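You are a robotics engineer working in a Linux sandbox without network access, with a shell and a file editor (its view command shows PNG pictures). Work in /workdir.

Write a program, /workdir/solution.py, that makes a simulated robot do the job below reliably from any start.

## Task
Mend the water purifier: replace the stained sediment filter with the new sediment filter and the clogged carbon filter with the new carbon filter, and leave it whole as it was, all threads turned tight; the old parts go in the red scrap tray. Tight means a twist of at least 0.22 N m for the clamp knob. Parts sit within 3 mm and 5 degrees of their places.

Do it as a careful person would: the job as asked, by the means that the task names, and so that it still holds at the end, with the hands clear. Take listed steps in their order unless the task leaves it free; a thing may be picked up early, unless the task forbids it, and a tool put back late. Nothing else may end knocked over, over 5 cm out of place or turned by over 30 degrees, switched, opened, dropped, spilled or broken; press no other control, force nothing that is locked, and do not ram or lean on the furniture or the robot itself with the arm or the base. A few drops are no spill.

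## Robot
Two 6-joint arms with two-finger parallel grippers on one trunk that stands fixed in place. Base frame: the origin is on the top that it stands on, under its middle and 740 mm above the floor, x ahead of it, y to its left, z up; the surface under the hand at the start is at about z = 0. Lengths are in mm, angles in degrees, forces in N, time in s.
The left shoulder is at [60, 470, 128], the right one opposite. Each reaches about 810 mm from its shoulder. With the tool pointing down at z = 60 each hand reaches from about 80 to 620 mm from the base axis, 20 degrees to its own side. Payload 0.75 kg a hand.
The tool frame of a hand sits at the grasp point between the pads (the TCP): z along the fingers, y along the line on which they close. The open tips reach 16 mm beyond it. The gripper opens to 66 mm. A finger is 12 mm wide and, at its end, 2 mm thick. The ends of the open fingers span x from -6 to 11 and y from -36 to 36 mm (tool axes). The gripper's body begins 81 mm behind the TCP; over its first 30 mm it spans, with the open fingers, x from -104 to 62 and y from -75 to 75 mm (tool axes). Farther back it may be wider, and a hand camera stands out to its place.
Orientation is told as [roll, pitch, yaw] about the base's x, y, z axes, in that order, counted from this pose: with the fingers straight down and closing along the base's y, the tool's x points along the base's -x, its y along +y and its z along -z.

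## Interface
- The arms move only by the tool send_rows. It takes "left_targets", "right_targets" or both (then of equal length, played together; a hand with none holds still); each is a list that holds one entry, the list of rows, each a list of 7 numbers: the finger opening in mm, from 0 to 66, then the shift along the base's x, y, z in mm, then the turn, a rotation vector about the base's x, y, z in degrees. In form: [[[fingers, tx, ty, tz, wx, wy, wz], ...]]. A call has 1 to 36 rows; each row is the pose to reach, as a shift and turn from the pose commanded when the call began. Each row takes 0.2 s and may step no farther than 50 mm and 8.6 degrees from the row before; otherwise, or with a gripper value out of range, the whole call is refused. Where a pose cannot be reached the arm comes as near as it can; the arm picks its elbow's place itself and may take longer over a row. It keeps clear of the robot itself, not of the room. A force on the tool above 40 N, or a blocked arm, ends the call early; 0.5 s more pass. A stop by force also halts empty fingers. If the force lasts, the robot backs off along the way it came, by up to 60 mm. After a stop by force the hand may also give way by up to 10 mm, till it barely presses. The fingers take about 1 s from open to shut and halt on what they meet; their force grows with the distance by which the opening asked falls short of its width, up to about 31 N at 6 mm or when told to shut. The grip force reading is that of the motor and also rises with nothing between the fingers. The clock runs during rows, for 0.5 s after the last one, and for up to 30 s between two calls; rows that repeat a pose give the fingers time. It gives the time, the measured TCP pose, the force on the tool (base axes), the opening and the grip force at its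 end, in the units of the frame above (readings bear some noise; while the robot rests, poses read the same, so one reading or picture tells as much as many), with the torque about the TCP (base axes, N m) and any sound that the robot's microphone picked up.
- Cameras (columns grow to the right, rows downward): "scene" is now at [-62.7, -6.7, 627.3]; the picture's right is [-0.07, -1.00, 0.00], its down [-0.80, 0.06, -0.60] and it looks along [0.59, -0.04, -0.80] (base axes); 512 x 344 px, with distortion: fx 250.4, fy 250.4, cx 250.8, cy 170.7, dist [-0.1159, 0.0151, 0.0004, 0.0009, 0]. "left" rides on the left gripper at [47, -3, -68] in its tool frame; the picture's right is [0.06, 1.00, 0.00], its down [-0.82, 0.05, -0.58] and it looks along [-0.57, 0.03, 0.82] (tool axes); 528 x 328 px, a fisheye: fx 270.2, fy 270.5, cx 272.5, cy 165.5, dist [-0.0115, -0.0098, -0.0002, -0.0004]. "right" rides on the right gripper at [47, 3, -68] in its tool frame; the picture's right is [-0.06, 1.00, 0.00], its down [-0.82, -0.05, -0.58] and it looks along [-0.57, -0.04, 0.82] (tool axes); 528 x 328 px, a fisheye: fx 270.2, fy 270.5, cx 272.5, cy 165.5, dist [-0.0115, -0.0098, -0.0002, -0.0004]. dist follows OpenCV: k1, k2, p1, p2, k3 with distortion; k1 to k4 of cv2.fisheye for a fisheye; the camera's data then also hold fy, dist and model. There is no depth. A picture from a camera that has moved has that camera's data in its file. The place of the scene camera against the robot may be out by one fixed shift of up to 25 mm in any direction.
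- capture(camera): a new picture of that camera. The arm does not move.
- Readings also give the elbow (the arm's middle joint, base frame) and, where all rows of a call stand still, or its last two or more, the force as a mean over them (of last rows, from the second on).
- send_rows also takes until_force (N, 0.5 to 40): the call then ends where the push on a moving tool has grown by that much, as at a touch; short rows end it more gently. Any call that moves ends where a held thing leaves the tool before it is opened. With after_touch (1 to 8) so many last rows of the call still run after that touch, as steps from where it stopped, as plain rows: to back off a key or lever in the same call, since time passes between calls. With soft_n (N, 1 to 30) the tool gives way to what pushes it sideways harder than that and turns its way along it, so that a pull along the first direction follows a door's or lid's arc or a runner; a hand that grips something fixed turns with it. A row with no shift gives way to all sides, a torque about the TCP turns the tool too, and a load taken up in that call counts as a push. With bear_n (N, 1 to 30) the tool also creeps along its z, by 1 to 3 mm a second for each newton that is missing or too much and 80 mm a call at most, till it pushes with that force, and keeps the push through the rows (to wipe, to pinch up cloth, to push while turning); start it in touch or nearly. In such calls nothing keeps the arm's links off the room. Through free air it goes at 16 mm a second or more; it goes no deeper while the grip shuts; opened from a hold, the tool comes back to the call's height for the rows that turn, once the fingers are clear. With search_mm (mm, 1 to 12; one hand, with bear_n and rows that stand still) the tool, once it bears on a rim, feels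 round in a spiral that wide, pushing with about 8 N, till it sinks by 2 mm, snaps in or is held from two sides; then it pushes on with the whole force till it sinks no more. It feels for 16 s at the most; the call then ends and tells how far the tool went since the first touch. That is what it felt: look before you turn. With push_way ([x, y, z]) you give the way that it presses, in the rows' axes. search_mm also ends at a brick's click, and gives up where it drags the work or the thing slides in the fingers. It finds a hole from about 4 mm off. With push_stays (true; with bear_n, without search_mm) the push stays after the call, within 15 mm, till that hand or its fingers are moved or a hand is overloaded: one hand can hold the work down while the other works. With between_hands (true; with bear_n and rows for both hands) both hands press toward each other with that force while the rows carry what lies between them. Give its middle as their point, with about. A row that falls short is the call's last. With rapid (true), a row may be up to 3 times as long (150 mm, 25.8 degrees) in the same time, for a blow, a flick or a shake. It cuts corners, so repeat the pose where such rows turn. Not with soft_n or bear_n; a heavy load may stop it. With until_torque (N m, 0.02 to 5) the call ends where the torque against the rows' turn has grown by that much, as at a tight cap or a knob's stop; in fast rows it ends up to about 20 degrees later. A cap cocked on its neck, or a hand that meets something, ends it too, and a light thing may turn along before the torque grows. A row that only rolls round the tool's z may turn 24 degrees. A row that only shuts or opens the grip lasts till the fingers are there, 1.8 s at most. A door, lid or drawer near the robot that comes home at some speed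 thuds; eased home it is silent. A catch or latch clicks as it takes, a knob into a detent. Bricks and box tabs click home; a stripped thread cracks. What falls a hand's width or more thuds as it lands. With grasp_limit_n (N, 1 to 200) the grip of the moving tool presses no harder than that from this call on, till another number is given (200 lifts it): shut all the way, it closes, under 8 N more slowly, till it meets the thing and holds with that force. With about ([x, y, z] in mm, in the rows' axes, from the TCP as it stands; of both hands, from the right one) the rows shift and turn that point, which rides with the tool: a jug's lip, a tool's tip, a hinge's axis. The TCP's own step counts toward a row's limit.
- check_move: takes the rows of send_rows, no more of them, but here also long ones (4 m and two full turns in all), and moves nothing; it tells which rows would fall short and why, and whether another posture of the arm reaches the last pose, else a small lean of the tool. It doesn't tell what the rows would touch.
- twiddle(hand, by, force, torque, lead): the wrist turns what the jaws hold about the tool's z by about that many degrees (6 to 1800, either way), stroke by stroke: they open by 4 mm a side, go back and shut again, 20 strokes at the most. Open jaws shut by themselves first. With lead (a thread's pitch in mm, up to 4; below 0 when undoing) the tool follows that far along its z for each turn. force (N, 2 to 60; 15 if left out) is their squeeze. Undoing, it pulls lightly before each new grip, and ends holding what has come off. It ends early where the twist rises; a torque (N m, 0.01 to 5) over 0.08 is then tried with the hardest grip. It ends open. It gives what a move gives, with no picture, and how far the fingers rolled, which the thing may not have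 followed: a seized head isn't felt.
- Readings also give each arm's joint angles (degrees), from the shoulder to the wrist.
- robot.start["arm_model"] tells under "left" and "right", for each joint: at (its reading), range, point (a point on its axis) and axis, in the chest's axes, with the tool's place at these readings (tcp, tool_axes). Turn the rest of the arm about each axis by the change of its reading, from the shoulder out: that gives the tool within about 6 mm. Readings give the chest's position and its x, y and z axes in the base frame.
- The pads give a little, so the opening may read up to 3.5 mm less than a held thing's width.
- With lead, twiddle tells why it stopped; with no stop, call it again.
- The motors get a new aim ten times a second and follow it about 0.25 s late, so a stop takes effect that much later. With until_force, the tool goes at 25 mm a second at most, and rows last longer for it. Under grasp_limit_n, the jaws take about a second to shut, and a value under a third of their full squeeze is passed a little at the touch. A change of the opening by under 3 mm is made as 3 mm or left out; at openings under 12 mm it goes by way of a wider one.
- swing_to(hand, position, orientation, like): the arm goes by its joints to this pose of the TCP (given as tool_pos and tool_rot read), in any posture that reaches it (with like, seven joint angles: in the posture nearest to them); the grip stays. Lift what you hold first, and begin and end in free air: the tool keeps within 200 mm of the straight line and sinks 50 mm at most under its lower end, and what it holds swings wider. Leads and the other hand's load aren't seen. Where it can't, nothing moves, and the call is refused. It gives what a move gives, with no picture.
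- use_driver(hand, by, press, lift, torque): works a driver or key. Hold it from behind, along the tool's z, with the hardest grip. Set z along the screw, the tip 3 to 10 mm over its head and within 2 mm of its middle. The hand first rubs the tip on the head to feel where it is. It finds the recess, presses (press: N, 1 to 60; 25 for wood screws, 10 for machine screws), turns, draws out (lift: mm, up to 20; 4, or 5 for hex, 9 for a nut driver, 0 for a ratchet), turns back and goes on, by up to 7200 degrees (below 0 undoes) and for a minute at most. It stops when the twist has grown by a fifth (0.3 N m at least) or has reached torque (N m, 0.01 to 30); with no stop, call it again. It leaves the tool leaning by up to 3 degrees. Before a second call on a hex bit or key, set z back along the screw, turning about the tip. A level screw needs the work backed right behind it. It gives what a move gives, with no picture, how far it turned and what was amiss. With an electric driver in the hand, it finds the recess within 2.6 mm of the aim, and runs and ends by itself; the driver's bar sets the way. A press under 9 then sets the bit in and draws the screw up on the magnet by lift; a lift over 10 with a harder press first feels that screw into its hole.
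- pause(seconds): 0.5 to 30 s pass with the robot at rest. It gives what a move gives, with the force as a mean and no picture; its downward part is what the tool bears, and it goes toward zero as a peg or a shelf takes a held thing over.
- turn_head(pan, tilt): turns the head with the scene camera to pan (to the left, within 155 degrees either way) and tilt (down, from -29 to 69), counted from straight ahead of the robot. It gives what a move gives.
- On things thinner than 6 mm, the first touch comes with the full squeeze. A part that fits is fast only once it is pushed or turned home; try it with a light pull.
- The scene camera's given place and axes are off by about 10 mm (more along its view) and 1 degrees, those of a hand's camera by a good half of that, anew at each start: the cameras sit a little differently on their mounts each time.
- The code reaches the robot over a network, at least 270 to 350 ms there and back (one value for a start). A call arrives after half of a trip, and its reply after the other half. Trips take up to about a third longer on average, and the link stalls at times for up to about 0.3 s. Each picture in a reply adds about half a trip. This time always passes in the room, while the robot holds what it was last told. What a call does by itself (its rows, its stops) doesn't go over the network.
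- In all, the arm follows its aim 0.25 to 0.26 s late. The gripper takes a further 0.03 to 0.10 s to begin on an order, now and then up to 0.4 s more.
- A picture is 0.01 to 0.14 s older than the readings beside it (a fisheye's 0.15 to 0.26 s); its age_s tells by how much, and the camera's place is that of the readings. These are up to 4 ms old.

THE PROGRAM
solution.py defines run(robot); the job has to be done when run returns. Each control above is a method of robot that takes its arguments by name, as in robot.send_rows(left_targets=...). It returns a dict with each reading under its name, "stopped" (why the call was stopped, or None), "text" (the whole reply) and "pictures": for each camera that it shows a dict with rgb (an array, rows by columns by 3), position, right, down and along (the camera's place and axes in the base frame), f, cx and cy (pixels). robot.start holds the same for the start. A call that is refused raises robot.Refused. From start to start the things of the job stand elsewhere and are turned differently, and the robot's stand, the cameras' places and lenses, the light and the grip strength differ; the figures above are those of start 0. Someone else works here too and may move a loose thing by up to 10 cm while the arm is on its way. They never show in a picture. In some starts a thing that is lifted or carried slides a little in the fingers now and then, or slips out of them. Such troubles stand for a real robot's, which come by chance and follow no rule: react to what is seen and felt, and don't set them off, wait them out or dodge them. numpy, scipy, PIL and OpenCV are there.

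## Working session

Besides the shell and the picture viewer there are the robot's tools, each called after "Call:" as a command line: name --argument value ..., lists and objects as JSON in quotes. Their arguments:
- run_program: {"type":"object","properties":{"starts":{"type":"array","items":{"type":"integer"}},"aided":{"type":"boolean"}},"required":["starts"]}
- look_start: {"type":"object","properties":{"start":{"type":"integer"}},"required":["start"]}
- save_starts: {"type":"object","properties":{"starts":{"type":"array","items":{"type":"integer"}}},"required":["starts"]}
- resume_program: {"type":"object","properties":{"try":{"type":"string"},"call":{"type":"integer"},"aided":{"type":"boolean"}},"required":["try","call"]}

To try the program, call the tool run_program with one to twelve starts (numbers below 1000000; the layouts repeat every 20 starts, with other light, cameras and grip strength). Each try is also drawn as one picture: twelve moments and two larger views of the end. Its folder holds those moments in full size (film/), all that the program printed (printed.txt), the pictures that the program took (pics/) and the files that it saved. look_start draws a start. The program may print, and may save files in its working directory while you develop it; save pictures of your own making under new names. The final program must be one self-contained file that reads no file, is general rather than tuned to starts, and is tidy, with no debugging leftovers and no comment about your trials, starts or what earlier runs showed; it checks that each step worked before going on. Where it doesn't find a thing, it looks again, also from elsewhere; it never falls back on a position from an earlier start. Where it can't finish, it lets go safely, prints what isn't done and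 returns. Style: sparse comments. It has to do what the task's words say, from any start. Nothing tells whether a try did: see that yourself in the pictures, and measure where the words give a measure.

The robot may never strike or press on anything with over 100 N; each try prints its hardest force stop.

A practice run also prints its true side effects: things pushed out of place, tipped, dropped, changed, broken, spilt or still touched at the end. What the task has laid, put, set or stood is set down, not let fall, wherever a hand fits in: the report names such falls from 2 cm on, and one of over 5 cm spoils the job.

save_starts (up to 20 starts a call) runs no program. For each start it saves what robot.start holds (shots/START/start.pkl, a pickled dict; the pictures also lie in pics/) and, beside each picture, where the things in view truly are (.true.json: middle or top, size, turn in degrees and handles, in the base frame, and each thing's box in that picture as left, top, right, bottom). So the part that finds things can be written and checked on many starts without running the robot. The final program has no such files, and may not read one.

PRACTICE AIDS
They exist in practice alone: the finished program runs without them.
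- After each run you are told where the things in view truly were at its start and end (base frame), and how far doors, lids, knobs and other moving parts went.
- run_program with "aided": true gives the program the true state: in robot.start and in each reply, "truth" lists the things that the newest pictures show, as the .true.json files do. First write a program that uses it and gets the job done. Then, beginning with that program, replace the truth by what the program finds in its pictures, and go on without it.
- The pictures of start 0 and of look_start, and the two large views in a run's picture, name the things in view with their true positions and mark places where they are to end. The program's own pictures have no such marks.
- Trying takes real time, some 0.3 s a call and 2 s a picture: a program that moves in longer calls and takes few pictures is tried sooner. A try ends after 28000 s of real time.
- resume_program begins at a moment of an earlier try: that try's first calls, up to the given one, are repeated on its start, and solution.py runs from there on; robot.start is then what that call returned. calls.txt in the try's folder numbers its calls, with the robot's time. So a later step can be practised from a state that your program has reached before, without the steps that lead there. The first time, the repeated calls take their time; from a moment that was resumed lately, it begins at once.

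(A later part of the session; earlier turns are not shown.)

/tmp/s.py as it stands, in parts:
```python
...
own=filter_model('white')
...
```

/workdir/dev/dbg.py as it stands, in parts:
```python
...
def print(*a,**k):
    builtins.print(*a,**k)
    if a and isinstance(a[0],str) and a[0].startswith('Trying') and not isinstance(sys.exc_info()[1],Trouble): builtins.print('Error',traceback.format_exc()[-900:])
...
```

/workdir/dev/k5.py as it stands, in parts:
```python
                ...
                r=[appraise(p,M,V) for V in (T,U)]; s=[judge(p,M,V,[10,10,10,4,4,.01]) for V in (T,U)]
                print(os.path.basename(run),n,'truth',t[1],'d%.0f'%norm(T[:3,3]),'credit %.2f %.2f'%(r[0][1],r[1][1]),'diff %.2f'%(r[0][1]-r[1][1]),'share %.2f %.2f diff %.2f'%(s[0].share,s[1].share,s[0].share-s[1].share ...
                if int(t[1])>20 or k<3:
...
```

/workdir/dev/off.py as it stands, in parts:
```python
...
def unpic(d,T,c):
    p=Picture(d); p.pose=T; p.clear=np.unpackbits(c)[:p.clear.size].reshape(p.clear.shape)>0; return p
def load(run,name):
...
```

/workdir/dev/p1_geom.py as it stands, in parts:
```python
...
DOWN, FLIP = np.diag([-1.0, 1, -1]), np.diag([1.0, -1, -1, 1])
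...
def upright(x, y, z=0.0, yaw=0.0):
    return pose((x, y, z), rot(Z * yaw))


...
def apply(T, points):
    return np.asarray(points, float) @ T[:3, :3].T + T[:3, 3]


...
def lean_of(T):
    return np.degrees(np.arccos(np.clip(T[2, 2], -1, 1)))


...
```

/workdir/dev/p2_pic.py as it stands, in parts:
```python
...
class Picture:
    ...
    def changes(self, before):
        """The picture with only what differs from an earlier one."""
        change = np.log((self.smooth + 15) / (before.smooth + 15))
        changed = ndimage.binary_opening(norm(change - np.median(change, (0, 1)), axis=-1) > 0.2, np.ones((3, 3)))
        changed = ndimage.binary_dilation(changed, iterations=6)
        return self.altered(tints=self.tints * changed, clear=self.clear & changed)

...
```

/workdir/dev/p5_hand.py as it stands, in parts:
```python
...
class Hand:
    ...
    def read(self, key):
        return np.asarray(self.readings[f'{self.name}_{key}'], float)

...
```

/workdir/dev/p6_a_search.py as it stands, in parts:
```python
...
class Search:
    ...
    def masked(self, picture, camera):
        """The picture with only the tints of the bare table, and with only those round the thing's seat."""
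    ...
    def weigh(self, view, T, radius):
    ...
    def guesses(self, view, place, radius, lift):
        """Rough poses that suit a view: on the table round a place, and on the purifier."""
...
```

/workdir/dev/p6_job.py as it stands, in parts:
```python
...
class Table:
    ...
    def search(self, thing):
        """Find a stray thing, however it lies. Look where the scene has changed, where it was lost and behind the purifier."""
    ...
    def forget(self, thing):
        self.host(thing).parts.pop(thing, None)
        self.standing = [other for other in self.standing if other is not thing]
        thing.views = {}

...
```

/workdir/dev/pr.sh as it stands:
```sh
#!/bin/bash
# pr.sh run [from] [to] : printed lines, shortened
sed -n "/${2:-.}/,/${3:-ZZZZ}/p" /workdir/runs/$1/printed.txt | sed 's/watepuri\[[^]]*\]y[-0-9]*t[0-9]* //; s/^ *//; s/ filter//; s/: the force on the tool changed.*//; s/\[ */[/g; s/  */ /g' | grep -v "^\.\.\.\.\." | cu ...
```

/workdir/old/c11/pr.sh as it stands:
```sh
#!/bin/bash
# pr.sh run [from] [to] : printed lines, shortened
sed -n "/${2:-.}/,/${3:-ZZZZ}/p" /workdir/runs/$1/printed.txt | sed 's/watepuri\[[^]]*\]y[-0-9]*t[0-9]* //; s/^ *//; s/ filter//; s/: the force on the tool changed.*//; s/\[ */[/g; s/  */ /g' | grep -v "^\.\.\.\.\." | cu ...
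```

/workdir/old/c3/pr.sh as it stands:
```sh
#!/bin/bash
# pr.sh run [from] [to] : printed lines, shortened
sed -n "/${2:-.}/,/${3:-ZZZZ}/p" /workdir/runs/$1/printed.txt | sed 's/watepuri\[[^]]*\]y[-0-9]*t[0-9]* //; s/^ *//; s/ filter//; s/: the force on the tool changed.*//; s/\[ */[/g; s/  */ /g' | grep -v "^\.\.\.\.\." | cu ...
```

```bash
cd /workdir; for s in 127 129 137; do echo "=== $s"; W=190 dev/pr.sh 100_start$s | grep -v '^$' | grep -v hunt | grep -B7 -m1 "cannot reach so far"; done; echo; W=190 dev/pr.sh 100_start127 | grep -v '^$' | grep -v hunt | grep -A42 "SEARCH #279"
```

```text
=== 127
look #169 r cover ok q0.88 c0.94 1.2s [99.6 129.5] y145.7 d [0. -1.8] skew [-1.3 -1.3] rise -1.1 puricove[92, 129, 39]y-33t0
look #173 r cover ok q0.87 c0.93 1.3s [100.2 127.7] y145.5 d [0.7 -1.8] skew [-1.2 -1.3] rise -1.3 puricove[93, 127, 39]y-34t0
look #176 r cover ok q0.85 c0.87 0.9s [99.8 128.3] y145.3 d [-0.4 0.6] skew [-1.1 -1.4] rise -1.3 puricove[93, 127, 39]y-34t0
close_in #176 t588 right [99.7 127.3 77.8] z [-5.2 10.4 -56.1] q6 -31.9 F [0.8 14.4 0. ] Tz -0.02 w 54.1
seize #177 t591 right [100. 126.2 78.2] z [-5.1 10.1 -56.2] q6 -31.9 F [-0.5 -6.1 -0.6] Tz 0.00 w 32.9
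lift #178 t593 right [100.3 125.6 103.6] z [-5.1 10.2 -56.2] q6 -31.7 F [-1.1 -9.9 -5.5] Tz 0.09 w 32.9
inspect #179 cover ok [14.2 -0.3 76.6] axis [-11.3 -0. ] at [99.8 126.9 25.7] y145.8 puricove[93, 126, 64]y-33t0
Trying to put the cover back: the right hand cannot reach so far.
=== 129
look #207 l purifier ok q0.86 c0.96 3.3s [303.4 -16.2] y-29.2 d [-0.5 1. ] skew [-1. -1.1] rise 3.5 puricove[303, -11, 164]y-120t0
look #211 l purifier ok q0.74 c0.95 1.3s [305. -17.3] y-29.8 d [1.6 -1.1] skew [-0.9 -1.3] rise 3.0 puricove[303, -11, 164]y-120t0
look #213 l purifier ok q0.77 c0.96 1.4s [304.2 -17.3] y-29.7 d [-0.7 -0. ] skew [-1. -1.2] rise 3.3 puricove[303, -11, 164]y-120t0
close_in #213 t645 left [303.7 -16.8 206.4] z [8.5 -8.3 -56. ] q6 19.6 F [1.4 -3.2 1.3] Tz -0.02 w 54.1
seize #214 t648 left [303.3 -17.1 206.5] z [8.4 -8.5 -56. ] q6 19.6 F [3.5 -9. 5.1] Tz -0.05 w 32.8
lift #215 t652 left [302.7 -16.7 271.1] z [8.4 -8.8 -56. ] q6 18.0 F [-3.8 7.2 -5.5] Tz 0.05 w 32.8
DROP cover
Trying to take the cover off: the left hand cannot reach so far.
=== 137
look #211 r cover ok q0.89 c0.90 0.7s [165.9 102.7] y-134.1 d [1.5 1. ] skew [-2.6 -0.4] rise -2.9 puricove[154, 107, 39]y136t0
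look #215 r cover ok q0.78 c0.74 0.3s [167.7 101.3] y-134.6 d [1.8 -1.4] skew [-2.8 -0.4] rise -3.7 puricove[155, 106, 39]y136t0
look #217 r cover ok q0.81 c0.74 0.4s [168.2 100.9] y-134.7 d [0.5 -0.4] skew [-2.9 -0.3] rise -3.7 puricove[155, 105, 39]y136t0
close_in #217 t702 right [168.2 101.2 77.5] z [11.6 2.9 -56. ] q6 68.4 F [2. 10.3 0.1] Tz -0.05 w 53.6
seize #218 t705 right [168.5 100.8 75.5] z [11.7 2.9 -56. ] q6 68.4 F [1.5 14.4 -0.3] Tz -0.03 w 32.8
lift #219 t707 right [168.7 100.2 106.9] z [11.7 3.2 -56. ] q6 67.7 F [-1. -14.3 -4.2] Tz -0.07 w 32.8
inspect #220 cover ok [15.6 0.2 73.5] axis [-12.1 -0.4] at [168.9 100.5 31.7] y-134.9 puricove[156, 105, 71]y135t0
Trying to put the cover back: the right hand cannot reach so far.

SEARCH #279 122s cover [189.1 264.7 78. ] lean 90 puricove[180, 261, 75]y3t90
choose left cover cost 23 spin -13 lean 54 3.6s
choose left cover cost 21 spin -34 lean 46 0.4s
choose right cover cost 44 spin -162 lean 48 2.6s
choose right cover cost 1039 spin -173 lean 46 0.4s
look #281 l cover ok q0.78 c0.27 1.8s [189.6 266.7 78. ] l90 d [0.7 -0.3 -1.9 -0.4 -0.1 0. ] puricove[180, 261, 75]y3t90
choose left cover cost 22 spin -37 lean 46 0.3s
look #283 l cover FAIL q0.53 c0.21 1.5s [189.6 266.7 78. ] l90 d [0. 0. 0. -0. -0. -0.] puricove[180, 261, 75]y3t90
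Trying to take the cover off: the cover is not where it was seen.
== trouble done at call 283, t=921
Trying to take the cover off: the left hand cannot reach so far.
== trouble done at call 285, t=925
Trying to take the cover off: the left hand cannot reach so far.
== trouble done at call 286, t=926
Trying to take the cover off: row 32 steps farther than a row can; nothing moved.
Error ^^^^^^^^^^^^^^^^
File "solution.py", line 948, in travel
self.go(self.reachable(T), 32)
~~~~~~~^^^^^^^^^^^^^^^^^^^^^^^
File "solution.py", line 912, in go
if self.send(path[:36])['stopped']:
~~~~~~~~~^^^^^^^^^^^
File "solution.py", line 1975, in send
try: return _send(h,*a,**k)
~~~~~^^^^^^^^^^
File "solution.py", line 873, in send
reply = self.call('send_rows', **{f'{self.name}_targets': [np.round(rows, 3).tolist()]}, **options)
File "solution.py", line 819, in call
reply = getattr(self.robot, control)(**arguments)
File "solution.py", line 1925, in g
o=f(**k); s.last.update(o)
~~~~~~~~~~~~^^
Refused: row 32 steps farther than a row can; nothing moved
== trouble done at call 286, t=926
Trying to take the cover off: row 32 steps farther than a row can; nothing moved.
Error ^^^^^^^^^^^^^^^^
File "solution.py", line 948, in travel
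self.go(self.reachable(T), 32)
~~~~~~~^^^^^^^^^^^^^^^^^^^^^^^
```

```bash
cd /workdir; cat > dev/call.py <<'E'
import pickle,sys,numpy as np,re
np.set_printoptions(precision=0,suppress=True,linewidth=220)
L=pickle.load(open('/workdir/runs/%s/log.pkl'%sys.argv[1],'rb')); n0=int(sys.argv[3]) if len(sys.argv)>3 else 0
for c in map(int,sys.argv[2].split(',')):
    n,k,o=L[c-1-n0]; key=[x for x in k if 'targets' in x]
    if not key: print(c,n); continue
    h=key[0].split('_')[0]; p=L[c-2-n0][2]
    print(c,h,'from',p.get(h+'_tool_pos'),p.get(h+'_joint angles'),'to',o[h+'_tool_pos'],o[h+'_tool_rot'],o[h+'_joint angles'])
    print(np.array(k[key[0]][0])[::2,1:].T); print([l for l in o['text'].split('\n') if 'reach' in l or 'stopped' in l])
E
python3 dev/call.py 100_start127 180,284,285,286;  python3 dev/call.py 100_start129 216; python3 dev/call.py 100_start137 221
```

```text
180 right from None None to [152.4, 57.6, 253.5] [2.5, -6.8, 76.9] [79.2, 44.5, 0.0, 15.2, 2.4, 113.4, 3.2]
[[  -0.   -1.   -2.   12.   31.   51.   70.   93.  115.  132.  147.  160.  171.]
 [  -4.  -13.  -24.  -42.  -49.  -62.  -93. -100. -113. -130. -145. -157. -169.]
 [  15.   48.   85.  116.  121.  130.  166.  168.  169.  169.  169.  168.  168.]
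 [   0.    0.    0.   -2.   -3.   -5.   -6.   -6.   -6.   -5.   -4.   -3.   -2.]
 [   0.    0.    0.    0.    1.    1.    1.    2.    2.    2.    2.    3.    3.]
 [   0.    0.    0.   -9.  -21.  -34.  -48.  -62.  -74.  -85.  -95. -103. -111.]]
['right hand out of reach, approached as far as the arm can: row 12 (row 12: the arm is stretched; short by 9.0 mm and 3.0 degrees)']
284 left from None None to [107.8, 339.8, 164.6] [5.8, -49.1, -87.2] [-43.1, -73.7, 0.0, 158.8, 46.1, 117.6, -113.9]
[[-0. -0.]
 [ 0.  0.]
 [-0. -0.]
 [-0. -0.]
 [-0. -0.]
 [-0. -0.]]
[]
285 left from [107.8, 339.8, 164.6] [-43.1, -73.7, 0.0, 158.8, 46.1, 117.6, -113.9] to [107.7, 339.8, 164.5] [5.8, -49.1, -87.2] [-43.1, -73.7, 0.0, 158.8, 46.1, 117.6, -113.9]
[[-0. -1. -2. -3. -5. -6. -7. -8.]
 [ 3. 11. 21. 32. 44. 53. 61. 64.]
 [ 3.  9. 18. 27. 38. 46. 53. 56.]
 [ 0.  0.  0.  1.  1.  1.  1.  1.]
 [-0. -1. -1. -1. -1. -1. -1. -1.]
 [ 0.  0.  0.  0.  0.  0.  0.  0.]]
["left hand out of reach, approached as far as the arm can: row 1 (row 1: the arm would meet the robot's body; short by 4.0 mm and 0.0 degrees)"]
286 left from [107.7, 339.8, 164.5] [-43.1, -73.7, 0.0, 158.8, 46.1, 117.6, -113.9] to [107.7, 339.8, 164.4] [5.8, -49.1, -87.2] [-43.1, -73.7, 0.0, 158.9, 46.1, 117.6, -113.9]
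[[ -1.  -2.  -4.  -5.  -8. -10. -12. -15. -18. -21. -24. -28. -31. -35. -39. -43. -47. -51.]
 [  3.  10.  16.  23.  30.  37.  45.  53.  61.  70.  80.  89.  99. 110. 121. 131. 142. 153.]
 [  1.   3.   4.   6.   8.  10.  13.  15.  18.  21.  24.  27.  31.  35.  38.  42.  46.  50.]
 [ -0.  -1.  -2.  -2.  -3.  -4.  -5.  -6.  -7.  -9. -10. -12. -13. -15. -17. -21. -25. -27.]
 [  3.   8.  13.  19.  25.  32.  39.  46.  54.  62.  71.  80.  89.  99. 109. 120. 127. 137.]
 [  2.   7.  13.  18.  23.  29.  35.  42.  49.  56.  64.  72.  80.  89.  97. 103. 112. 121.]]
["left hand out of reach, approached as far as the arm can: row 1 (row 1: the arm would meet the robot's body; short by 3.0 mm and 4.0 degrees)"]
216 left from [304.1, -11.5, 267.3] [64.9, 41.6, 0.0, 18.3, -5.2, 109.6, 18.0] to [302.4, -8.3, 265.7] [1.4, -10.5, -45.2] [64.9, 40.9, 0.0, 19.9, -5.2, 109.7, 17.7]
[[ -7. -22. -46.]
 [ 13.  32.  65.]
 [  3.   4.   4.]
 [  0.   1.   1.]
 [  0.   0.   0.]
 [ -0.  -6. -12.]]
['left hand out of reach, approached as far as the arm can: row 1 (row 1: joint 3 at its end (1 is at the shoulder); short by 8.0 mm and 0.0 degrees)']
221 right from None None to [198.3, 43.5, 246.5] [1.9, -4.4, 55.1] [74.8, 44.9, 0.0, 15.6, 0.4, 114.7, 19.7]
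[[  -1.   -2.   -4.    3.   14.   29.   42.   56.   73.   87.   99.  111.  121.  129.  138.  141.]
 [  -4.  -13.  -23.  -35.  -48.  -50.  -65.  -82.  -90. -107. -122. -136. -148. -158. -168. -173.]
 [  15.   47.   82.  106.  119.  119.  143.  158.  158.  160.  162.  163.  164.  164.  164.  164.]
 [  -0.   -0.   -0.   -1.   -2.   -2.   -3.   -3.   -2.   -1.    0.    1.    3.    4.    5.    6.]
 [   0.    0.    0.    1.    2.    3.    3.    4.    4.    4.    3.    2.    1.   -1.   -2.   -3.]
 [   0.    0.    0.    8.   19.   31.   44.   57.   71.   84.   96.  107.  116.  124.  132.  135.]]
['right hand out of reach, approached as far as the arm can: row 13 (row 13: the arm is stretched; short by 8.0 mm and 3.0 degrees)']
```

```bash
cd /workdir; W=230 dev/pr.sh 100_start126 | grep -v '^$' | grep -A24 "^SLIP 31"; ls runs/100_start126 | head -50
```

```text
SLIP 31 cover at [222.3 -82.8 196. ] t=89 w 0.0
Trying to take the cover off: the cover slipped out of the fingers.
== trouble done at call 31, t=89
hunt #35 47s at [222. -83. 272.] 0.04/0.00/0.0 [168. 50. 75.] l115 | 0.01/0.00/0.1 [255. 3. 153.] l14 | -0.04/-0.00/0.1 [176. 64. 37.] l174 puricove[534, -270, 39]y-156t180
hunt #35 56s at [222. -83. 272.] 0.16/-0.00/0.2 [258. -14. 130.] l9 | 0.03/-0.00/0.1 [255. 3. 153.] l14 | 0.15/-0.00/0.2 [258. -14. 130.] l9 puricove[534, -270, 39]y-156t180
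hunt #37 10s at [258. -14. 170.] 0.44/-0.00/0.2 [258. -14. 130.] l9 | 0.43/-0.00/0.2 [258. -14. 130.] l9 | 0.55/0.12/0.5 [272. 8. 115.] l6 puricove[534, -270, 39]y-156t180
hunt #39 24s at [222. -83. 155.] 0.92/0.30/0.6 [280. 18. 97.] l0 | 0.84/0.29/0.6 [280. 18. 97.] l0 | 0.72/-0.00/0.2 [258. -14. 130.] l9 puricove[534, -270, 39]y-156t180
hunt #43 16s at [402. 5. 0.] 0.86/0.30/0.6 [280. 18. 97.] l0 | 0.70/-0.00/0.2 [258. -14. 130.] l9 | 0.68/-0.00/0.2 [258. -14. 130.] l9 puricove[534, -270, 39]y-156t180
hunt #46 21s at [305. 5. 210.] 0.94/0.30/0.6 [280. 18. 97.] l0 | 0.75/0.06/0.2 [270. 6. 126.] l2 | 0.86/0.29/0.6 [280. 18. 97.] l0 puricove[534, -270, 39]y-156t180
SEARCH #48 207s cover [222.3 -82.7 234.1] lean 0 puricove[534, -270, 39]y-156t180
Trying to take the cover off: the right hand cannot reach so far.
== trouble done at call 48, t=193
hunt #50 25s at [222. -83. 272.] 0.05/0.00/0.0 [168. 50. 75.] l115 | 0.02/0.00/0.1 [255. 3. 152.] l13 | -0.04/-0.00/0.1 [176. 64. 37.] l174 puricove[534, -270, 39]y-156t180
hunt #50 47s at [222. -83. 272.] 0.16/0.00/0.2 [258. -14. 130.] l9 | 0.16/-0.00/0.3 [260. -15. 127.] l9 | -0.01/0.00/0.1 [255. 3. 152.] l13 puricove[534, -270, 39]y-156t180
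hunt #52 25s at [258. -14. 170.] 0.46/0.00/0.2 [258. -14. 130.] l9 | 0.46/-0.00/0.3 [260. -15. 127.] l9 | 0.42/0.12/0.5 [272. 8. 114.] l5 puricove[534, -270, 39]y-156t180
hunt #54 16s at [222. -83. 155.] 0.70/0.28/0.6 [280. 18. 98.] l0 | 0.58/0.00/0.2 [258. -14. 130.] l9 | 0.38/-0.00/0.3 [260. -15. 127.] l9 puricove[534, -270, 39]y-156t180
hunt #58 21s at [402. 5. 0.] 0.57/0.00/0.2 [258. -14. 130.] l9 | 0.63/0.28/0.6 [280. 18. 98.] l0 | 0.41/-0.00/0.3 [260. -15. 127.] l9 puricove[534, -270, 39]y-156t180
hunt #61 27s at [297. 29. 102.] 1.13/0.00/0.5 [272. 1. 121.] l3 | 0.70/0.00/0.2 [273. 2. 129.] l4 | 0.63/0.00/0.2 [258. -14. 130.] l9 puricove[534, -270, 39]y-156t180
hunt #63 25s at [358. 278. 105.] 1.08/0.00/0.2 [301. 27. 122.] l8 | 0.61/0.00/0.2 [273. 2. 129.] l4 | 0.69/0.02/0.3 [301. 41. 97.] l5 puricove[534, -270, 39]y-156t180
hunt #65 23s at [301. 27. 162.] 1.18/0.00/0.2 [301. 27. 122.] l8 | 0.64/0.02/0.2 [273. -6. 126.] l10 | 0.58/0.00/0.2 [273. 2. 129.] l4 puricove[534, -270, 39]y-156t180
SEARCH #65 246s cover [273.3 -5.7 125.6] lean 10 puricove[534, -270, 39]y-156t180
choose left cover cost 58 spin 4 lean 3 1.4s
choose left cover cost 471 spin 36 lean 126 0.1s
choose right cover cost 60 spin -2 lean 10 2.0s
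choose right cover cost 477 spin -123 lean 126 0.1s
calls.txt
ck_s0_17.pkl
ck_trouble_112.pkl
ck_trouble_146.pkl
ck_trouble_175.pkl
ck_trouble_199.pkl
ck_trouble_31.pkl
ck_trouble_48.pkl
ck_trouble_77.pkl
film
film.png
fits.pkl
hunt_101.png
hunt_101_8.pkl
hunt_117.png
hunt_117_1.pkl
hunt_117_2.pkl
hunt_119.png
hunt_119_3.pkl
hunt_122.png
hunt_122_4.pkl
hunt_126.png
hunt_126_5.pkl
hunt_130.png
hunt_130_6.pkl
hunt_132.png
hunt_132_7.pkl
hunt_135.png
hunt_135_8.pkl
hunt_151.png
hunt_151_1.pkl
hunt_151_2.pkl
hunt_153.png
hunt_153_3.pkl
hunt_157.png
hunt_157_4.pkl
hunt_160.png
hunt_160_5.pkl
hunt_163.png
hunt_163_6.pkl
hunt_165.png
hunt_165_7.pkl
hunt_167.png
hunt_167_8.pkl
hunt_177.png
hunt_177_1.pkl
hunt_177_2.pkl
hunt_179.png
hunt_179_3.pkl
hunt_181.png
```

```bash
cd /workdir; cat dev/p6_a_search.py; sed -n '/^def hunt/,/^def [a-z_]*(.*/p' dev/p3_fit.py | head -90
```

```text
# ---------------------------------------------------------------- stray things

class Lead(collections.namedtuple('Lead', 'pose credit support doubt')):
    """How a stray thing may lie. The credit sums all pictures; the support is that of the best close one."""

    @property
    def worth(self):
        return self.credit + self.support - self.doubt


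class Search:
    def __init__(self, table, thing):
        self.table, self.thing, self.model, self.lost = table, thing, thing.model, thing.summit
        self.seat = (table.purifier.pose @ table.seats[thing])[:3, 3]
        self.zone = Box(2.8 * self.model.radius, 132, 132 + self.model.height) if self.seat[2] > 90 else Box(110, 26, 126)
        self.views, self.leads = [], []

    def masked(self, picture, camera):
        """The picture with only the tints of the bare table, and with only those round the thing's seat."""
        low, top = copy.copy(picture), copy.copy(picture)
        hide_shapes(low, ROBOT_FEET, camera)
        for other in self.table.standing:
            hide_shapes(low, [shape for shape in other.model.shapes if shape.solid and shape.z1 > 10], camera @ other.pose)
        hide_shapes(top, [self.zone], camera @ self.table.purifier.pose)
        return [picture.altered(tints=np.where(shown, picture.tints, UNKNOWN)) for shown in (low.clear, ~top.clear)]

    def doubt(self, T):
        """Grows if the thing would lie inside a solid or the table, hang in the air, have gone far, or be where it was missed."""
        ground = lambda points: np.max([top * (gap < 3) for gap, top in self.table.gaps(points, solid=True)], 0)
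        points, summit = apply(T, np.vstack([points for _, points in self.model.spots])), self.model.summit(T)
        buried = (points[:, 2] < ground(points) - 12) | (off_robot(points[:, None]) < -12)
        lowest = apply(T, self.model.corners)[:, 2].min()
        afloat = np.clip((max(lowest - ground(summit), 2 - lowest) - 20) / 25, 0, 1)
        missed = sum(norm(summit - place) < 45 for place in self.thing.missed)
        return buried.mean() + afloat + max(norm((summit - self.lost)[:2]) - 150, 0) / 1000 + missed / 2

    def weigh(self, view, T, radius):
        camera, low, high = view
        if norm(apply(camera @ T, self.model.middle)) < self.model.radius + self.model.height / 2 + radius:
            return Lead(T, 0, 0, self.doubt(T))
        picture = high if apply(T, self.model.corners)[:, 2].min() > 0.68 * self.zone.z0 else low
        if radius:
            T = sweep(coarse(picture, self.model, camera @ T), self.model, camera, T, radius, 0, 0, 1)[0][1]
        T, credit = appraise(picture, self.model, camera @ T)
        T = self.model.levelled(inv(camera) @ T)
        return Lead(T, credit, max(credit * picture.fisheye, 0), self.doubt(T))

    def guesses(self, view, place, radius, lift):
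        """Rough poses that suit a view: on the table round a place, and on the purifier."""
        camera, low, high = view
        model, grounds = self.model, [(low, place * [1, 1, 0], radius, lift, self.thing.leans)]
        if norm((self.seat - place)[:2]) < radius + 60:
            grounds.append((high, self.seat, 90, 20, (0, 15) if model.period else self.thing.leans))
        for picture, foot, radius, lift, leans in grounds:
            for lean in leans:
                T, turn = model.stance(foot, lean), 90 if lean == 90 and not model.period else 180
                small = coarse(suited(picture, model, camera @ T), model, camera @ T, 18 if model.squat else 24)
                yield from (guess for _, guess in sweep(small, model, camera, T, radius, lift, turn, 3))

    def best(self, leads, count):
        """The best leads, but only a few for any one place."""
        kept = []
        for lead in sorted(leads, key=lambda lead: -lead.worth):
            if sum(norm(self.model.summit(lead.pose) - self.model.summit(other.pose)) < 45 for other in kept) < 4:
                kept.append(lead)
        return kept[:count]

    def add(self, picture, camera, place, radius, lift):
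        view, leads = (camera, *self.masked(picture, camera)), []
        for old in self.leads:
            new = self.weigh(view, old.pose, 25)
            leads.append((new if new.credit - new.doubt > old.support - old.doubt else old)._replace(credit=old.credit + new.credit))
        for new in self.best([self.weigh(view, T, 0) for T in self.guesses(view, place, radius, lift)], 7):
            leads.append(new._replace(credit=new.credit + sum(self.weigh(other, new.pose, 25).credit for other in self.views)))
        self.views.append(view)
        self.leads = self.best(leads, 12)

    def way_up(self, T):
        """A round thing looks much the same from both ends, and its plain top fits even where the sole is up."""
        credit = lambda end: max(self.weigh(view, end, 25).credit for view in self.views[2:]) - 0.06 * end[2, 2]
        return T if self.model.period else max(self.model.ends(T), key=credit)
```

View /workdir/runs/100_start126/film.png

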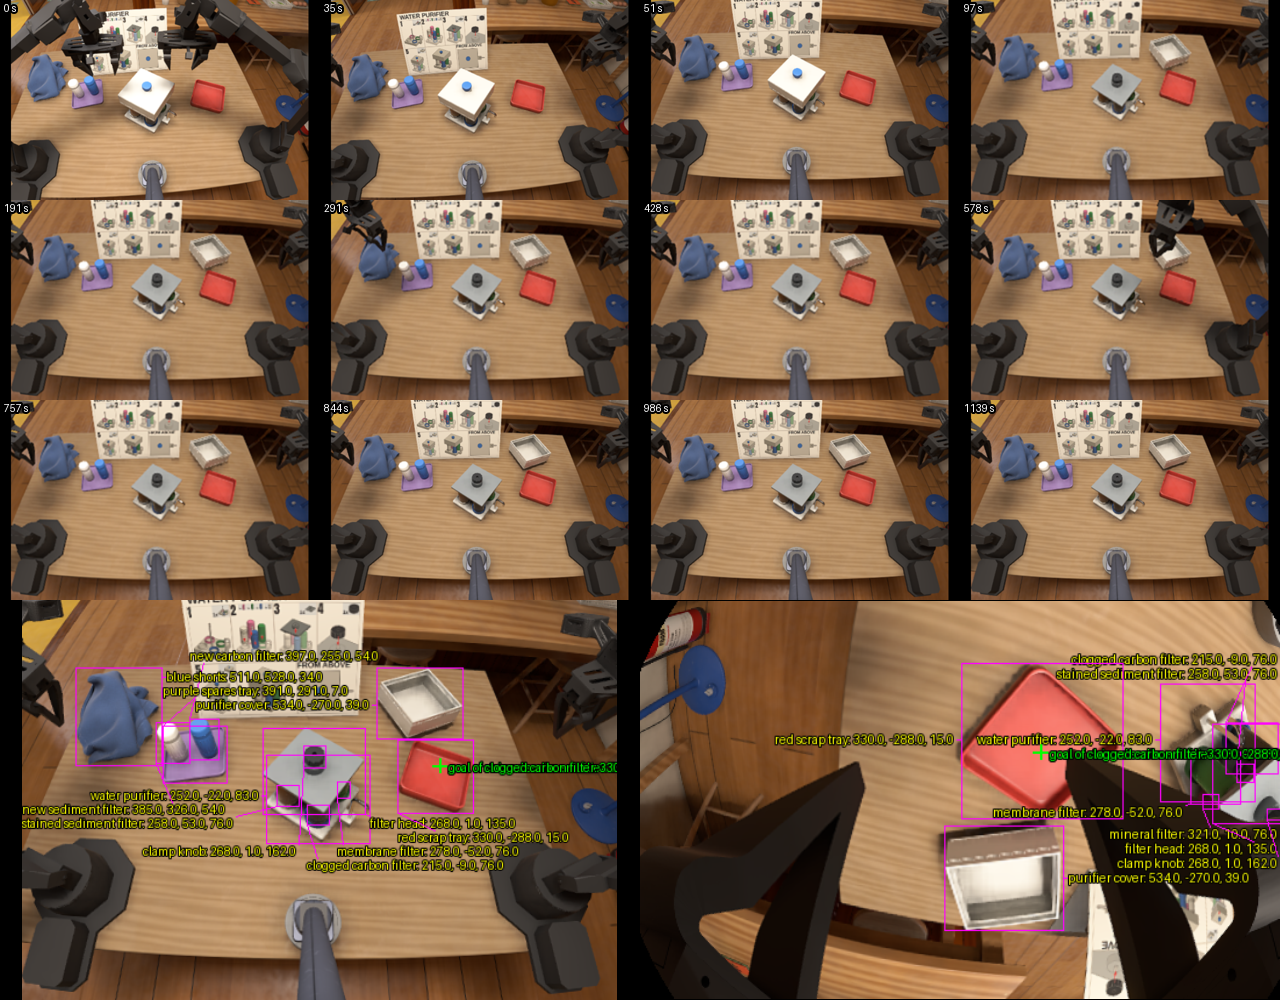

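```bash
cd /workdir; ls runs/100_start126/pics | head -40; python3 -c "
import cv2,numpy as np,glob
a=cv2.imread('runs/100_start126/hunt_35.png'); cv2.imwrite('v/h35.png',cv2.resize(a,None,fx=2,fy=2))"; grep -n "def sweep" -A32 dev/p3_fit.py
```

```text
000_left.json
000_left.png
000_right.json
000_right.png
000_scene.json
000_scene.png
004_left.json
004_left.png
005_right.json
005_right.png
006_scene.json
006_scene.png
009_left.json
009_left.png
012_scene.json
012_scene.png
013_scene.json
013_scene.png
014_scene.json
014_scene.png
015_scene.json
015_scene.png
016_scene.json
016_scene.png
018_scene.json
018_scene.png
020_scene.json
020_scene.png
022_scene.json
022_scene.png
024_right.json
024_right.png
027_right.json
027_right.png
033_right.json
033_right.png
044_scene.json
044_scene.png
047_right.json
047_right.png
234:def sweep(picture, model, camera, guess, radius, lift, turn, keep):
235-    """Try the guess shifted on a grid and turned about the vertical. Gives the best few as (score, pose)."""
236-    middle, level = apply(guess, model.middle), abs(guess[2, 2]) > 0.999
237-    grain = 3 * norm(apply(camera @ guess, Z * model.height)) / picture.focal[0]
238-    across = steps(radius, grain)
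239-    shifts = np.stack(np.meshgrid(across, across, steps(lift, 2 * grain), indexing='ij'), -1)
240-    places = middle[:2] + shifts[..., :2]
241-    inside = ((places > WORK_AREA[0]) & (places < WORK_AREA[1])).all(-1)
242-    offsets = (shifts @ camera[:3, :3].T)[..., None, :]
243-    period, lever = (model.period, model.radius) if level else (360, max(model.radius, model.height / 2))
244-    poses = [turned(rot(Z * yaw), middle) @ guess for yaw in steps(min(turn, period / 2), 1.5 * np.degrees(grain / lever))]
245-    scores = []
246-    for T in camera @ poses:
247-        points, tints = model.dots(inv(T)[:3, 3])
248-        thin = slice(None, None, len(points) // 50 + 1)
249-        score = 0.5 * picture.sample(picture.tints, tints[thin], apply(T, points[thin]) + offsets).mean(-1)
250-        points, tangents = model.edges(inv(T)[:3, 3])
251-        uv, normals = picture.outline(apply(T, points), tangents @ T[:3, :3].T)
252-        near = np.flatnonzero((np.abs(uv - picture.centre) < picture.centre + 40).all(1))
253-        near = near[::len(near) // 130 + 1]
254-        ways = np.rint(np.arctan2(normals[near, 1], normals[near, 0]) / np.pi * 8).astype(int) % 8
255-        score += picture.sample(picture.edge_maps, ways, apply(T, points[near]) + offsets).sum(-1) / max(len(near), 30)
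256-        scores.append(score * inside)
257-    scores = np.array(scores)
258-    peaks = np.argwhere(scores == ndimage.maximum_filter(scores, 5))
259-    return [(scores[tuple(i)], shifted(poses[i[0]], shifts[tuple(i[1:])]))
260-            for i in peaks[np.argsort(-scores[tuple(peaks.T)])[:keep]]]
261-
262-
263-Fit = collections.namedtuple('Fit', 'pose share tint')
264-
265-
266-def judge(picture, model, guess, spread, reaches=(5, 3.5, 2.5, 2)):
```

```bash
cd /workdir; cat dev/rehunt.py; sed -n '/^def coarse/,/^def sweep/p;/^def suited/,/^def [a-z]/p;/^def appraise/,/^def [a-z]/p' dev/p3_fit.py | head -80; sed -n '/def changes/,/^$/p' dev/p2_pic.py
```

```text
# replay the saved search views:  rehunt.py run ...
exec(open('/workdir/dev/off.py').read())
import re,os
def loadn(f):
    class U(pickle.Unpickler):
        def persistent_load(s,i): return unpic(*i[1:]) if isinstance(i,tuple) else None if i=='robot' else {} if i=='readings' else globals()[i[6:]]
    return U(open(f,'rb')).load()
for run in sys.argv[1:]:
    H=sorted((tuple(map(int,re.findall(r'hunt_(\d+)_(\d+)',f)[0])),f) for f in glob.glob(f'/workdir/runs/{run}/hunt_*_*.pkl'))
    C=sorted((int(f.split('_')[-1][:-4]),f) for f in glob.glob(f'/workdir/runs/{run}/ck_trouble_*.pkl')); P=open(f'/workdir/runs/{run}/printed.txt').read()
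    for (n,k),f in H:
        if n<int(os.environ.get('FROM',0)): continue
        d,T,c,cam,place,r,lift,lost,name=pickle.load(open(f,'rb')); p=unpic(d,T,c)
        if k==1:
            job=loadn([g for m,g in C if m<n][-1]); th=[t for t in job.seats if t.name==name][0]; th.missed=[]; th.leans=(0,28,58,90) if th.leans==(0,28,90) else th.leans; th.astray=True; job.forget(th)
            S=Search(job,th); S.lost=lost; print(run,name,'truth',re.search(r'hunt #%d .*? (\S+\[[^\]]*\]y\S*)?$'%n,P,re.M)[1])
            if job.before is not None: p=unpic(d,T,np.packbits(Picture(d).clear)).changes(job.before)
        t=time.time(); S.add(p,cam,place,r,lift)
        print('   #%d %.0fs'%(n,time.time()-t),' | '.join('%.2f/%.2f/%.1f %s l%.0f'%(c,b,d,apply(T,th.own.middle).round(),lean_of(T)) for T,c,b,d in S.leads[:5]),flush=True)
def suited(picture, model, T):
    return picture.warmth() if model.hollow and inv(T)[2, 3] < 0 else picture


def locate(picture, model, camera, guess, radius, lift, turn, lean):
def coarse(picture, model, T, radius=24):
    """The picture, shrunk so that the thing at this pose has about this radius in pixels."""
    return picture.shrunk(min(radius * norm(apply(T, model.middle)) / max(model.radius, model.height / 2) / picture.focal[0], 1))


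def appraise(picture, model, T):
def appraise(picture, model, T):
    """Fit a rough pose in the camera frame. Gives the fit and its credit, below 0 if the picture speaks against it."""
    """Fit a rough pose in the camera frame. Gives the fit and its credit, below 0 if the picture speaks against it."""
    spread = [10, 10, 10, 8, 8, 6] if model.period else [10, 10, 10, 4, 4, 0.01]
    spread = [10, 10, 10, 8, 8, 6] if model.period else [10, 10, 10, 4, 4, 0.01]
    picture = suited(picture, model, T)
    picture = suited(picture, model, T)
    small = coarse(picture, model, T)
    small = coarse(picture, model, T)
    T, share, _ = judge(picture, model, judge(small, model, T, spread).pose, spread)
    T, share, _ = judge(picture, model, judge(small, model, T, spread).pose, spread)
    eye = inv(T)[:3, 3]
    eye = inv(T)[:3, 3]
    cells = np.unique(np.rint(small.project(apply(T, model.edges(eye)[0])) / 1.7), axis=0) * 1.7
    cells = np.unique(np.rint(small.project(apply(T, model.edges(eye)[0])) / 1.7), axis=0) * 1.7
    points, tints = model.dots(eye)
    points, tints = model.dots(eye)
    inside, tint = small.sample(small.tints, tints, apply(T, points)).mean(), np.bincount(tints).argmax()
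    inside, tint = small.sample(small.tints, tints, apply(T, points)).mean(), np.bincount(tints).argmax()
    colour = np.median(small.colours(small.project(apply(T, points[tints == tint]))), 0)
    colour = np.median(small.colours(small.project(apply(T, points[tints == tint]))), 0)
    body = np.zeros(small.clear.shape, np.uint8)
    body = np.zeros(small.clear.shape, np.uint8)
    cv2.fillConvexPoly(body, cv2.convexHull(np.rint(small.project(apply(T, model.corners))).astype(np.int32)), 1)
    cv2.fillConvexPoly(body, cv2.convexHull(np.rint(small.project(apply(T, model.corners))).astype(np.int32)), 1)
    around = (np.abs(ndimage.distance_transform_edt(1 - body) - 4) < 2) & small.clear
    around = (np.abs(ndimage.distance_transform_edt(1 - body) - 4) < 2) & small.clear
    alike = np.exp(-(norm(np.log((small.smooth[around] + 15) / (colour + 15)), axis=-1) / 0.6) ** 2)
    alike = np.exp(-(norm(np.log((small.smooth[around] + 15) / (colour + 15)), axis=-1) / 0.6) ** 2)
    outside = small.tints[tint][around] @ alike / (around.sum() + 100)
    outside = small.tints[tint][around] @ alike / (around.sum() + 100)
    return T, (share - 0.5) * small.shows(cells).sum() / np.sqrt(100 * len(cells)) + 0.6 * (inside - UNKNOWN - outside)
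    return T, (share - 0.5) * small.shows(cells).sum() / np.sqrt(100 * len(cells)) + 0.6 * (inside - UNKNOWN - outside)




def drift(before, after, model, guess):
def drift(before, after, model, guess):
    """How a thing has shifted and turned from one picture to another, and how well their edges then agree."""
    A, B = (locate(picture, model, inv(picture.pose), guess, 50, 8, 30, 1).pose for picture in (before, after))
    points, tangents = model.edges(inv(A)[:3, 3])

    def slopes(picture, T):
        uv, normals = picture.outline(apply(T, points), tangents @ T[:3, :3].T)
        slope = np.diff(np.log(picture.colours(uv[:, None] + steps(4, 1)[:, None] * normals[:, None]) + 15), axis=1)
        return unit((slope / (norm(slope, axis=(1, 2), keepdims=True) + 0.25)).ravel())

    wanted, fits = slopes(before, A), []
    for T in (A, B):
        for _ in range(12):
            gains = np.array([slopes(after, nudged(T, step)) - slopes(after, nudged(T, -step)) for step in np.eye(6) / 2])
            T = nudged(T, np.linalg.solve(gains @ gains.T + np.eye(6) / 1e4, gains @ (wanted - slopes(after, T))))
        fits.append((difference(before.pose @ A, after.pose @ T), wanted @ slopes(after, T)))
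    return max(fits, key=lambda fit: fit[1])


TIP_NEAR, TIP_FAR = np.array([8.69, 0.1, 16.08]), np.array([-1.49, -0.04, 15.91])
FINGER_INSIDE, FINGER_OUTSIDE = np.array([-0.364, 0.101, -1]), np.array([0.18, 0.509, -1])


def finger_outline(opening):
    parts = [line(TIP_NEAR + 20 * FINGER_OUTSIDE, TIP_NEAR + 1.5 * FINGER_OUTSIDE, 1.5),
             line(TIP_NEAR - X, TIP_FAR + X, 1.0),
             line(TIP_FAR + 1.5 * FINGER_INSIDE, TIP_FAR + 45 * FINGER_INSIDE, 2.5)]
    points, tangents = stack(parts)
    points = points + Y * opening / 2
    return np.vstack([points, points * [1, -1, 1]]), np.vstack([tangents, tangents * [-1, 1, -1]])

    def changes(self, before):
        """The picture with only what differs from an earlier one."""
        change = np.log((self.smooth + 15) / (before.smooth + 15))
        changed = ndimage.binary_opening(norm(change - np.median(change, (0, 1)), axis=-1) > 0.2, np.ones((3, 3)))
        changed = ndimage.binary_dilation(changed, iterations=6)
        return self.altered(tints=self.tints * changed, clear=self.clear & changed)
```

View /workdir/v/h35.png

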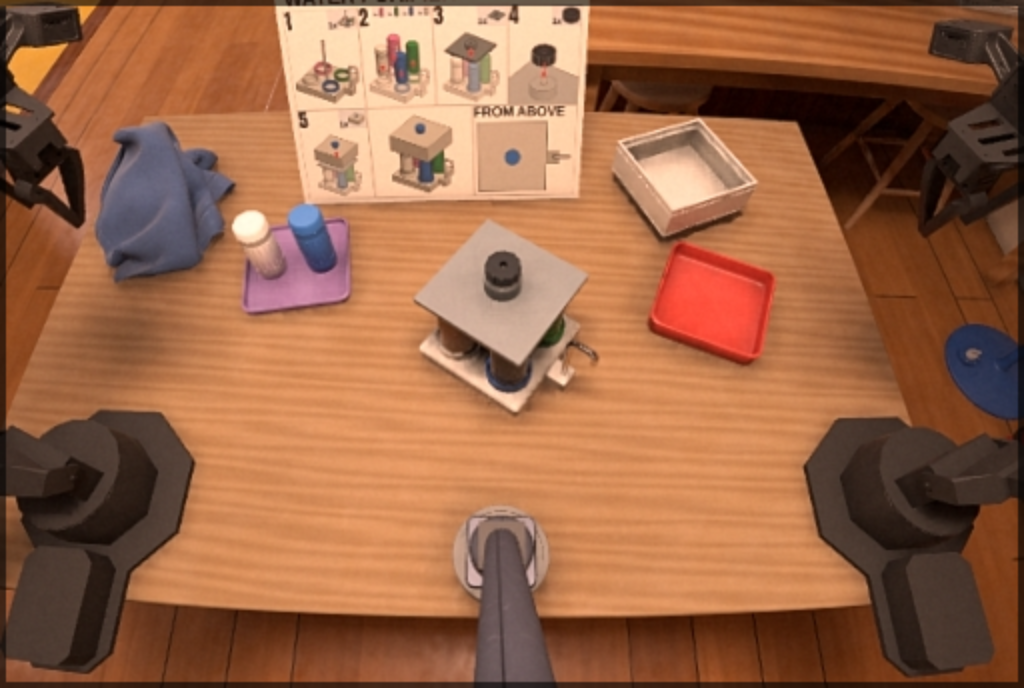

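```bash
cd /workdir; cat dev/off.py | head -20; cat > dev/k8.py <<'E'
exec(open('/workdir/dev/off.py').read())
def loadn(f):
    class U(pickle.Unpickler):
        def persistent_load(s,i): return unpic(*i[1:]) if isinstance(i,tuple) else None if i=='robot' else {} if i=='readings' else globals()[i[6:]]
    return U(open(f,'rb')).load()
R='/workdir/runs/100_start126/'
d,T,c,cam,place,r,lift,lost,name=pickle.load(open(R+'hunt_35_1.pkl','rb')); p=unpic(d,T,np.packbits(Picture(d).clear))
job=loadn(R+'ck_trouble_31.pkl'); th=job.cover; job.forget(th); S=Search(job,th)
for q in (p.changes(job.before),p):
    view=(cam,*S.masked(q,cam))
    for G in S.guesses(view,place,r,lift):
        L=S.weigh(view,G,0); print(apply(G,th.own.middle).round(),'l%.0f'%lean_of(G),'->',apply(L.pose,th.own.middle).round(),'l%.0f'%lean_of(L.pose),'%.2f %.2f'%(L.credit,L.doubt))
    G=upright(534,-270,76,-156)@FLIP
    for rad in (0,25,50):
        L=S.weigh(view,G,rad); print('true ->',apply(L.pose,th.own.middle).round(),'l%.0f'%lean_of(L.pose),'%.2f %.2f'%(L.credit,L.doubt))
E
python3 dev/k8.py
```

```text
# offline: load a checkpoint.  exec this, then job=load(run,name)
import glob,pickle,io,sys,time
for f in sorted(glob.glob('/workdir/dev/p[0-9]_*.py')): exec(open(f).read())
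np.set_printoptions(precision=1,suppress=True,linewidth=200)
def unpic(d,T,c):
    p=Picture(d); p.pose=T; p.clear=np.unpackbits(c)[:p.clear.size].reshape(p.clear.shape)>0; return p
def load(run,name):
    f=sorted(glob.glob(f'/workdir/runs/{run}/ck_{name}_*.pkl'))[0]; n=int(f.split('_')[-1][:-4])
    L=pickle.load(open(f'/workdir/runs/{run}/log.pkl','rb')); R={}
    import re; n0=re.search(r'CALL0=(\d+)',open(f'/workdir/runs/{run}/solution.py').read()); n0=int(n0[1]) if n0 else 0
    for _,_,o in L[:n-n0]: R.update(o)
    class U(pickle.Unpickler):
        def persistent_load(s,i): return unpic(*i[1:]) if isinstance(i,tuple) else None if i=='robot' else R if i=='readings' else globals()[i[6:]]
    return U(open(f,'rb')).load()
[322.  -8.  38.] l0 -> [320.  -6.  46.] l13 0.12 0.66
[322.  -8.  38.] l0 -> [321.  -6.  45.] l13 0.11 0.66
[173.  42.  38.] l0 -> [181.  49.  31.] l7 0.01 0.23
[195.  39.  75.] l90 -> [193.  41.  74.] l90 -0.02 0.38
[303. -29.  75.] l90 -> [300. -25.  74.] l99 -0.12 0.66
[222.  12.  75.] l90 -> [233.  19.  62.] l92 0.06 0.66
[292. -13.  76.] l115 -> [295.  -4.  79.] l121 -0.14 0.73
[167.  43.  76.] l115 -> [168.  50.  75.] l115 0.04 0.00
[236. -27.  76.] l115 -> [234. -21.  76.] l112 0.11 0.62
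[306. -13.  62.] l140 -> [308.  -7.  63.] l144 0.03 0.75
[306.   1.  62.] l140 -> [304.   0.  58.] l152 -0.05 0.73
[306. -13.  62.] l140 -> [323. -10.  41.] l157 0.10 0.70
[320. -13.  41.] l164 -> [330. -11.  35.] l155 0.06 0.99
[306.   1.  41.] l164 -> [308.  -4.  47.] l169 0.02 0.75
[320. -13.  41.] l164 -> [330. -11.  30.] l160 0.13 0.82
[320. -13.  38.] l180 -> [317.  -5.  36.] l168 -0.01 0.73
[320.   1.  38.] l180 -> [324.  -5.  29.] l168 -0.08 0.66
[180.  71.  38.] l180 -> [176.  64.  37.] l174 -0.04 0.11
[252. -12. 143.] l0 -> [258. -14. 130.] l9 -0.00 0.25
[252. -12. 143.] l0 -> [262. -11. 129.] l11 -0.05 0.27
[187. -63. 143.] l0 -> [186. -65. 136.] l4 -0.20 1.07
[239.   1. 161.] l15 -> [255.   3. 153.] l14 0.01 0.14
[252.   1. 161.] l15 -> [249.   1. 165.] l21 -0.09 0.12
[239. -12. 161.] l15 -> [258. -14. 146.] l14 -0.03 0.25
true -> [ 531. -276.   37.] l179 0.21 0.21
true -> [ 530. -276.   38.] l178 0.21 0.21
true -> [ 530. -276.   38.] l178 0.21 0.21
[322.  -8.  38.] l0 -> [320.  -6.  46.] l13 0.12 0.66
[322.  -8.  38.] l0 -> [321.  -6.  45.] l13 0.12 0.66
[  61. -456.   38.] l0 -> [  62. -458.   27.] l11 -0.22 1.36
[398. 201.  75.] l90 -> [399. 201.  80.] l90 -0.15 0.42
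[303. -29.  75.] l90 -> [301. -25.  73.] l99 -0.11 0.62
[ 222. -529.   75.] l90 -> [ 219. -537.   86.] l84 -0.65 0.30
[292. -13.  76.] l115 -> [294.  -5.  78.] l121 -0.13 0.73
[250. -13.  76.] l115 -> [254.  -4.  73.] l116 0.11 0.71
[ 139. -529.   76.] l115 -> [ 138. -531.   77.] l116 -0.18 0.34
[306. -13.  62.] l140 -> [307.  -7.  63.] l144 0.04 0.75
[306.   1.  62.] l140 -> [304.   0.  58.] l152 -0.05 0.73
[306. -13.  62.] l140 -> [323. -10.  41.] l157 0.11 0.70
[320. -13.  41.] l164 -> [330. -11.  35.] l155 0.06 0.99
[320.   1.  41.] l164 -> [312.  -4.  42.] l168 -0.01 0.73
[320. -13.  41.] l164 -> [330. -11.  30.] l160 0.13 0.82
[320. -13.  38.] l180 -> [317.  -5.  36.] l168 -0.01 0.73
[320.   1.  38.] l180 -> [324.  -5.  29.] l168 -0.08 0.66
[390. 280.  38.] l180 -> [382. 276.  37.] l163 -0.04 0.30
[252. -12. 143.] l0 -> [258. -14. 130.] l9 -0.01 0.25
[252. -12. 143.] l0 -> [251. -11. 145.] l4 -0.25 0.20
[264.  52. 183.] l0 -> [258.  51. 186.] l4 -0.30 0.00
[239.   1. 161.] l15 -> [255.   3. 153.] l14 -0.01 0.12
[252.   1. 161.] l15 -> [247.   2. 169.] l22 -0.11 0.07
[239. -12. 161.] l15 -> [257. -14. 146.] l14 -0.05 0.25
true -> [ 531. -276.   37.] l179 0.21 0.21
true -> [ 530. -276.   38.] l178 0.21 0.21
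true -> [ 530. -276.   38.] l178 0.21 0.21
```

```bash
cd /workdir; cat > dev/k9.py <<'E'
import pickle,glob,sys,re,numpy as np
for r in sorted(sum((glob.glob(f'/workdir/runs/{a}_*') for a in sys.argv[1:]),[])):
    try: L=pickle.load(open(r+'/log.pkl','rb'))
    except Exception: continue
    ck=sorted((int(f.split('_')[-1][:-4]),f.split('_')[-2]) for f in glob.glob(r+'/ck_s*.pkl'))
    out=[]; low=[]
    for i,(n,k,o) in enumerate(L):
        if n!='send_rows': continue
        h=[x for x in k if 'targets' in x][0].split('_')[0]; st=next((s for c,s in ck if c>=i+1),'-')
        m=re.search(r'out of reach.*?\(row (\d+): (.*?); short by ([\d.]+)',o['text'])
        if m: out.append(f"#{i+1} {st} {h[0]} r{m[1]}/{len(k[h+'_targets'][0])} {m[2][:14]} {m[3]}")
        low.append((o[h+'_joint angles'][3],i+1,st))
    print(r.split('/')[-1],min(low),'; '.join(out)[:260])
E
python3 dev/k9.py 085 084 083 082 100
```

```text
085_start110 (15.6, 27, 's1') #27 s1 l r12/13 the arm is str 6.0; #148 s5 r r3/5 the arm is str 13.0
085_start111 (13.9, 26, 's1') #26 s1 l r10/13 the arm is str 5.0
085_start115 (0.9, 357, 's10') #100 s3 l r7/8 the arm is str 4.0; #356 s10 l r2/7 the arm is str 3.0; #358 s10 l r4/7 the arm is str 8.0
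085_start119 (14.0, 26, 's1') 
085_start120 (18.0, 27, 's1') #27 s1 l r10/13 the arm is str 4.0
085_start121 (16.0, 229, 's8') #229 s8 l r25/27 the arm is str 18.0
085_start122 (14.8, 25, 's1') #25 s1 l r11/13 the arm is str 6.0
085_start123 (12.6, 28, 's1') #28 s1 r r12/13 the arm is str 5.0; #130 s3 l r12/14 the arm is str 4.0
085_start124 (13.7, 27, 's1') #27 s1 r r12/13 the arm is str 6.0
085_start125 (14.7, 119, 's3') #31 s1 r r9/13 the arm is str 5.0; #107 s3 l r7/8 the arm is str 8.0; #119 s3 l r13/14 the arm is str 6.0; #402 s11 l r6/8 the arm is str 2.0
100_start124 (13.0, 82, 's12') #28 s1 r r9/10 the arm is str 5.0; #31 s1 r r3/7 the arm is str 8.0; #79 s12 l r8/10 the arm is str 24.0; #82 s12 l r2/7 the arm is str 5.0; #102 s12 l r3/6 the arm is str 7.0; #103 s12 l r5/11 joint 3 at its 0.0; #106 s12 l r4/7 the arm is str 10.0; #170 s1 r
100_start126 (14.1, 29, '-') #29 - r r11/13 joint 5 at its 6.0; #48 - r r7/13 joint 5 at its 13.0
100_start127 (13.6, 181, 's12') #31 s1 l r11/13 the arm is str 5.0; #180 s12 r r12/26 the arm is str 9.0; #181 s12 r r2/6 the arm is str 5.0; #269 - l r11/13 the arm is str 5.0; #282 - l r13/15 the arm would  5.0; #285 - l r1/15 the arm would  4.0; #286 - l r1/36 the arm would  3.0
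100_start129 (13.3, 218, 's1') #216 s1 l r1/5 joint 3 at its 8.0; #218 s1 l r2/13 the arm is str 3.0
100_start133 (14.1, 28, 's1') #28 s1 r r5/7 the arm is str 7.0
100_start137 (14.4, 222, 's12') #29 s1 l r9/13 the arm is str 4.0; #78 s12 r r5/7 the arm is str 5.0; #221 s12 r r13/31 the arm is str 8.0; #222 s12 r r2/6 the arm is str 6.0; #231 s12 r r5/6 the arm is str 6.0; #283 s1 l r10/13 the arm is str 6.0; #316 s1 r r26/30 the arm is str 4.0; #403 s
```

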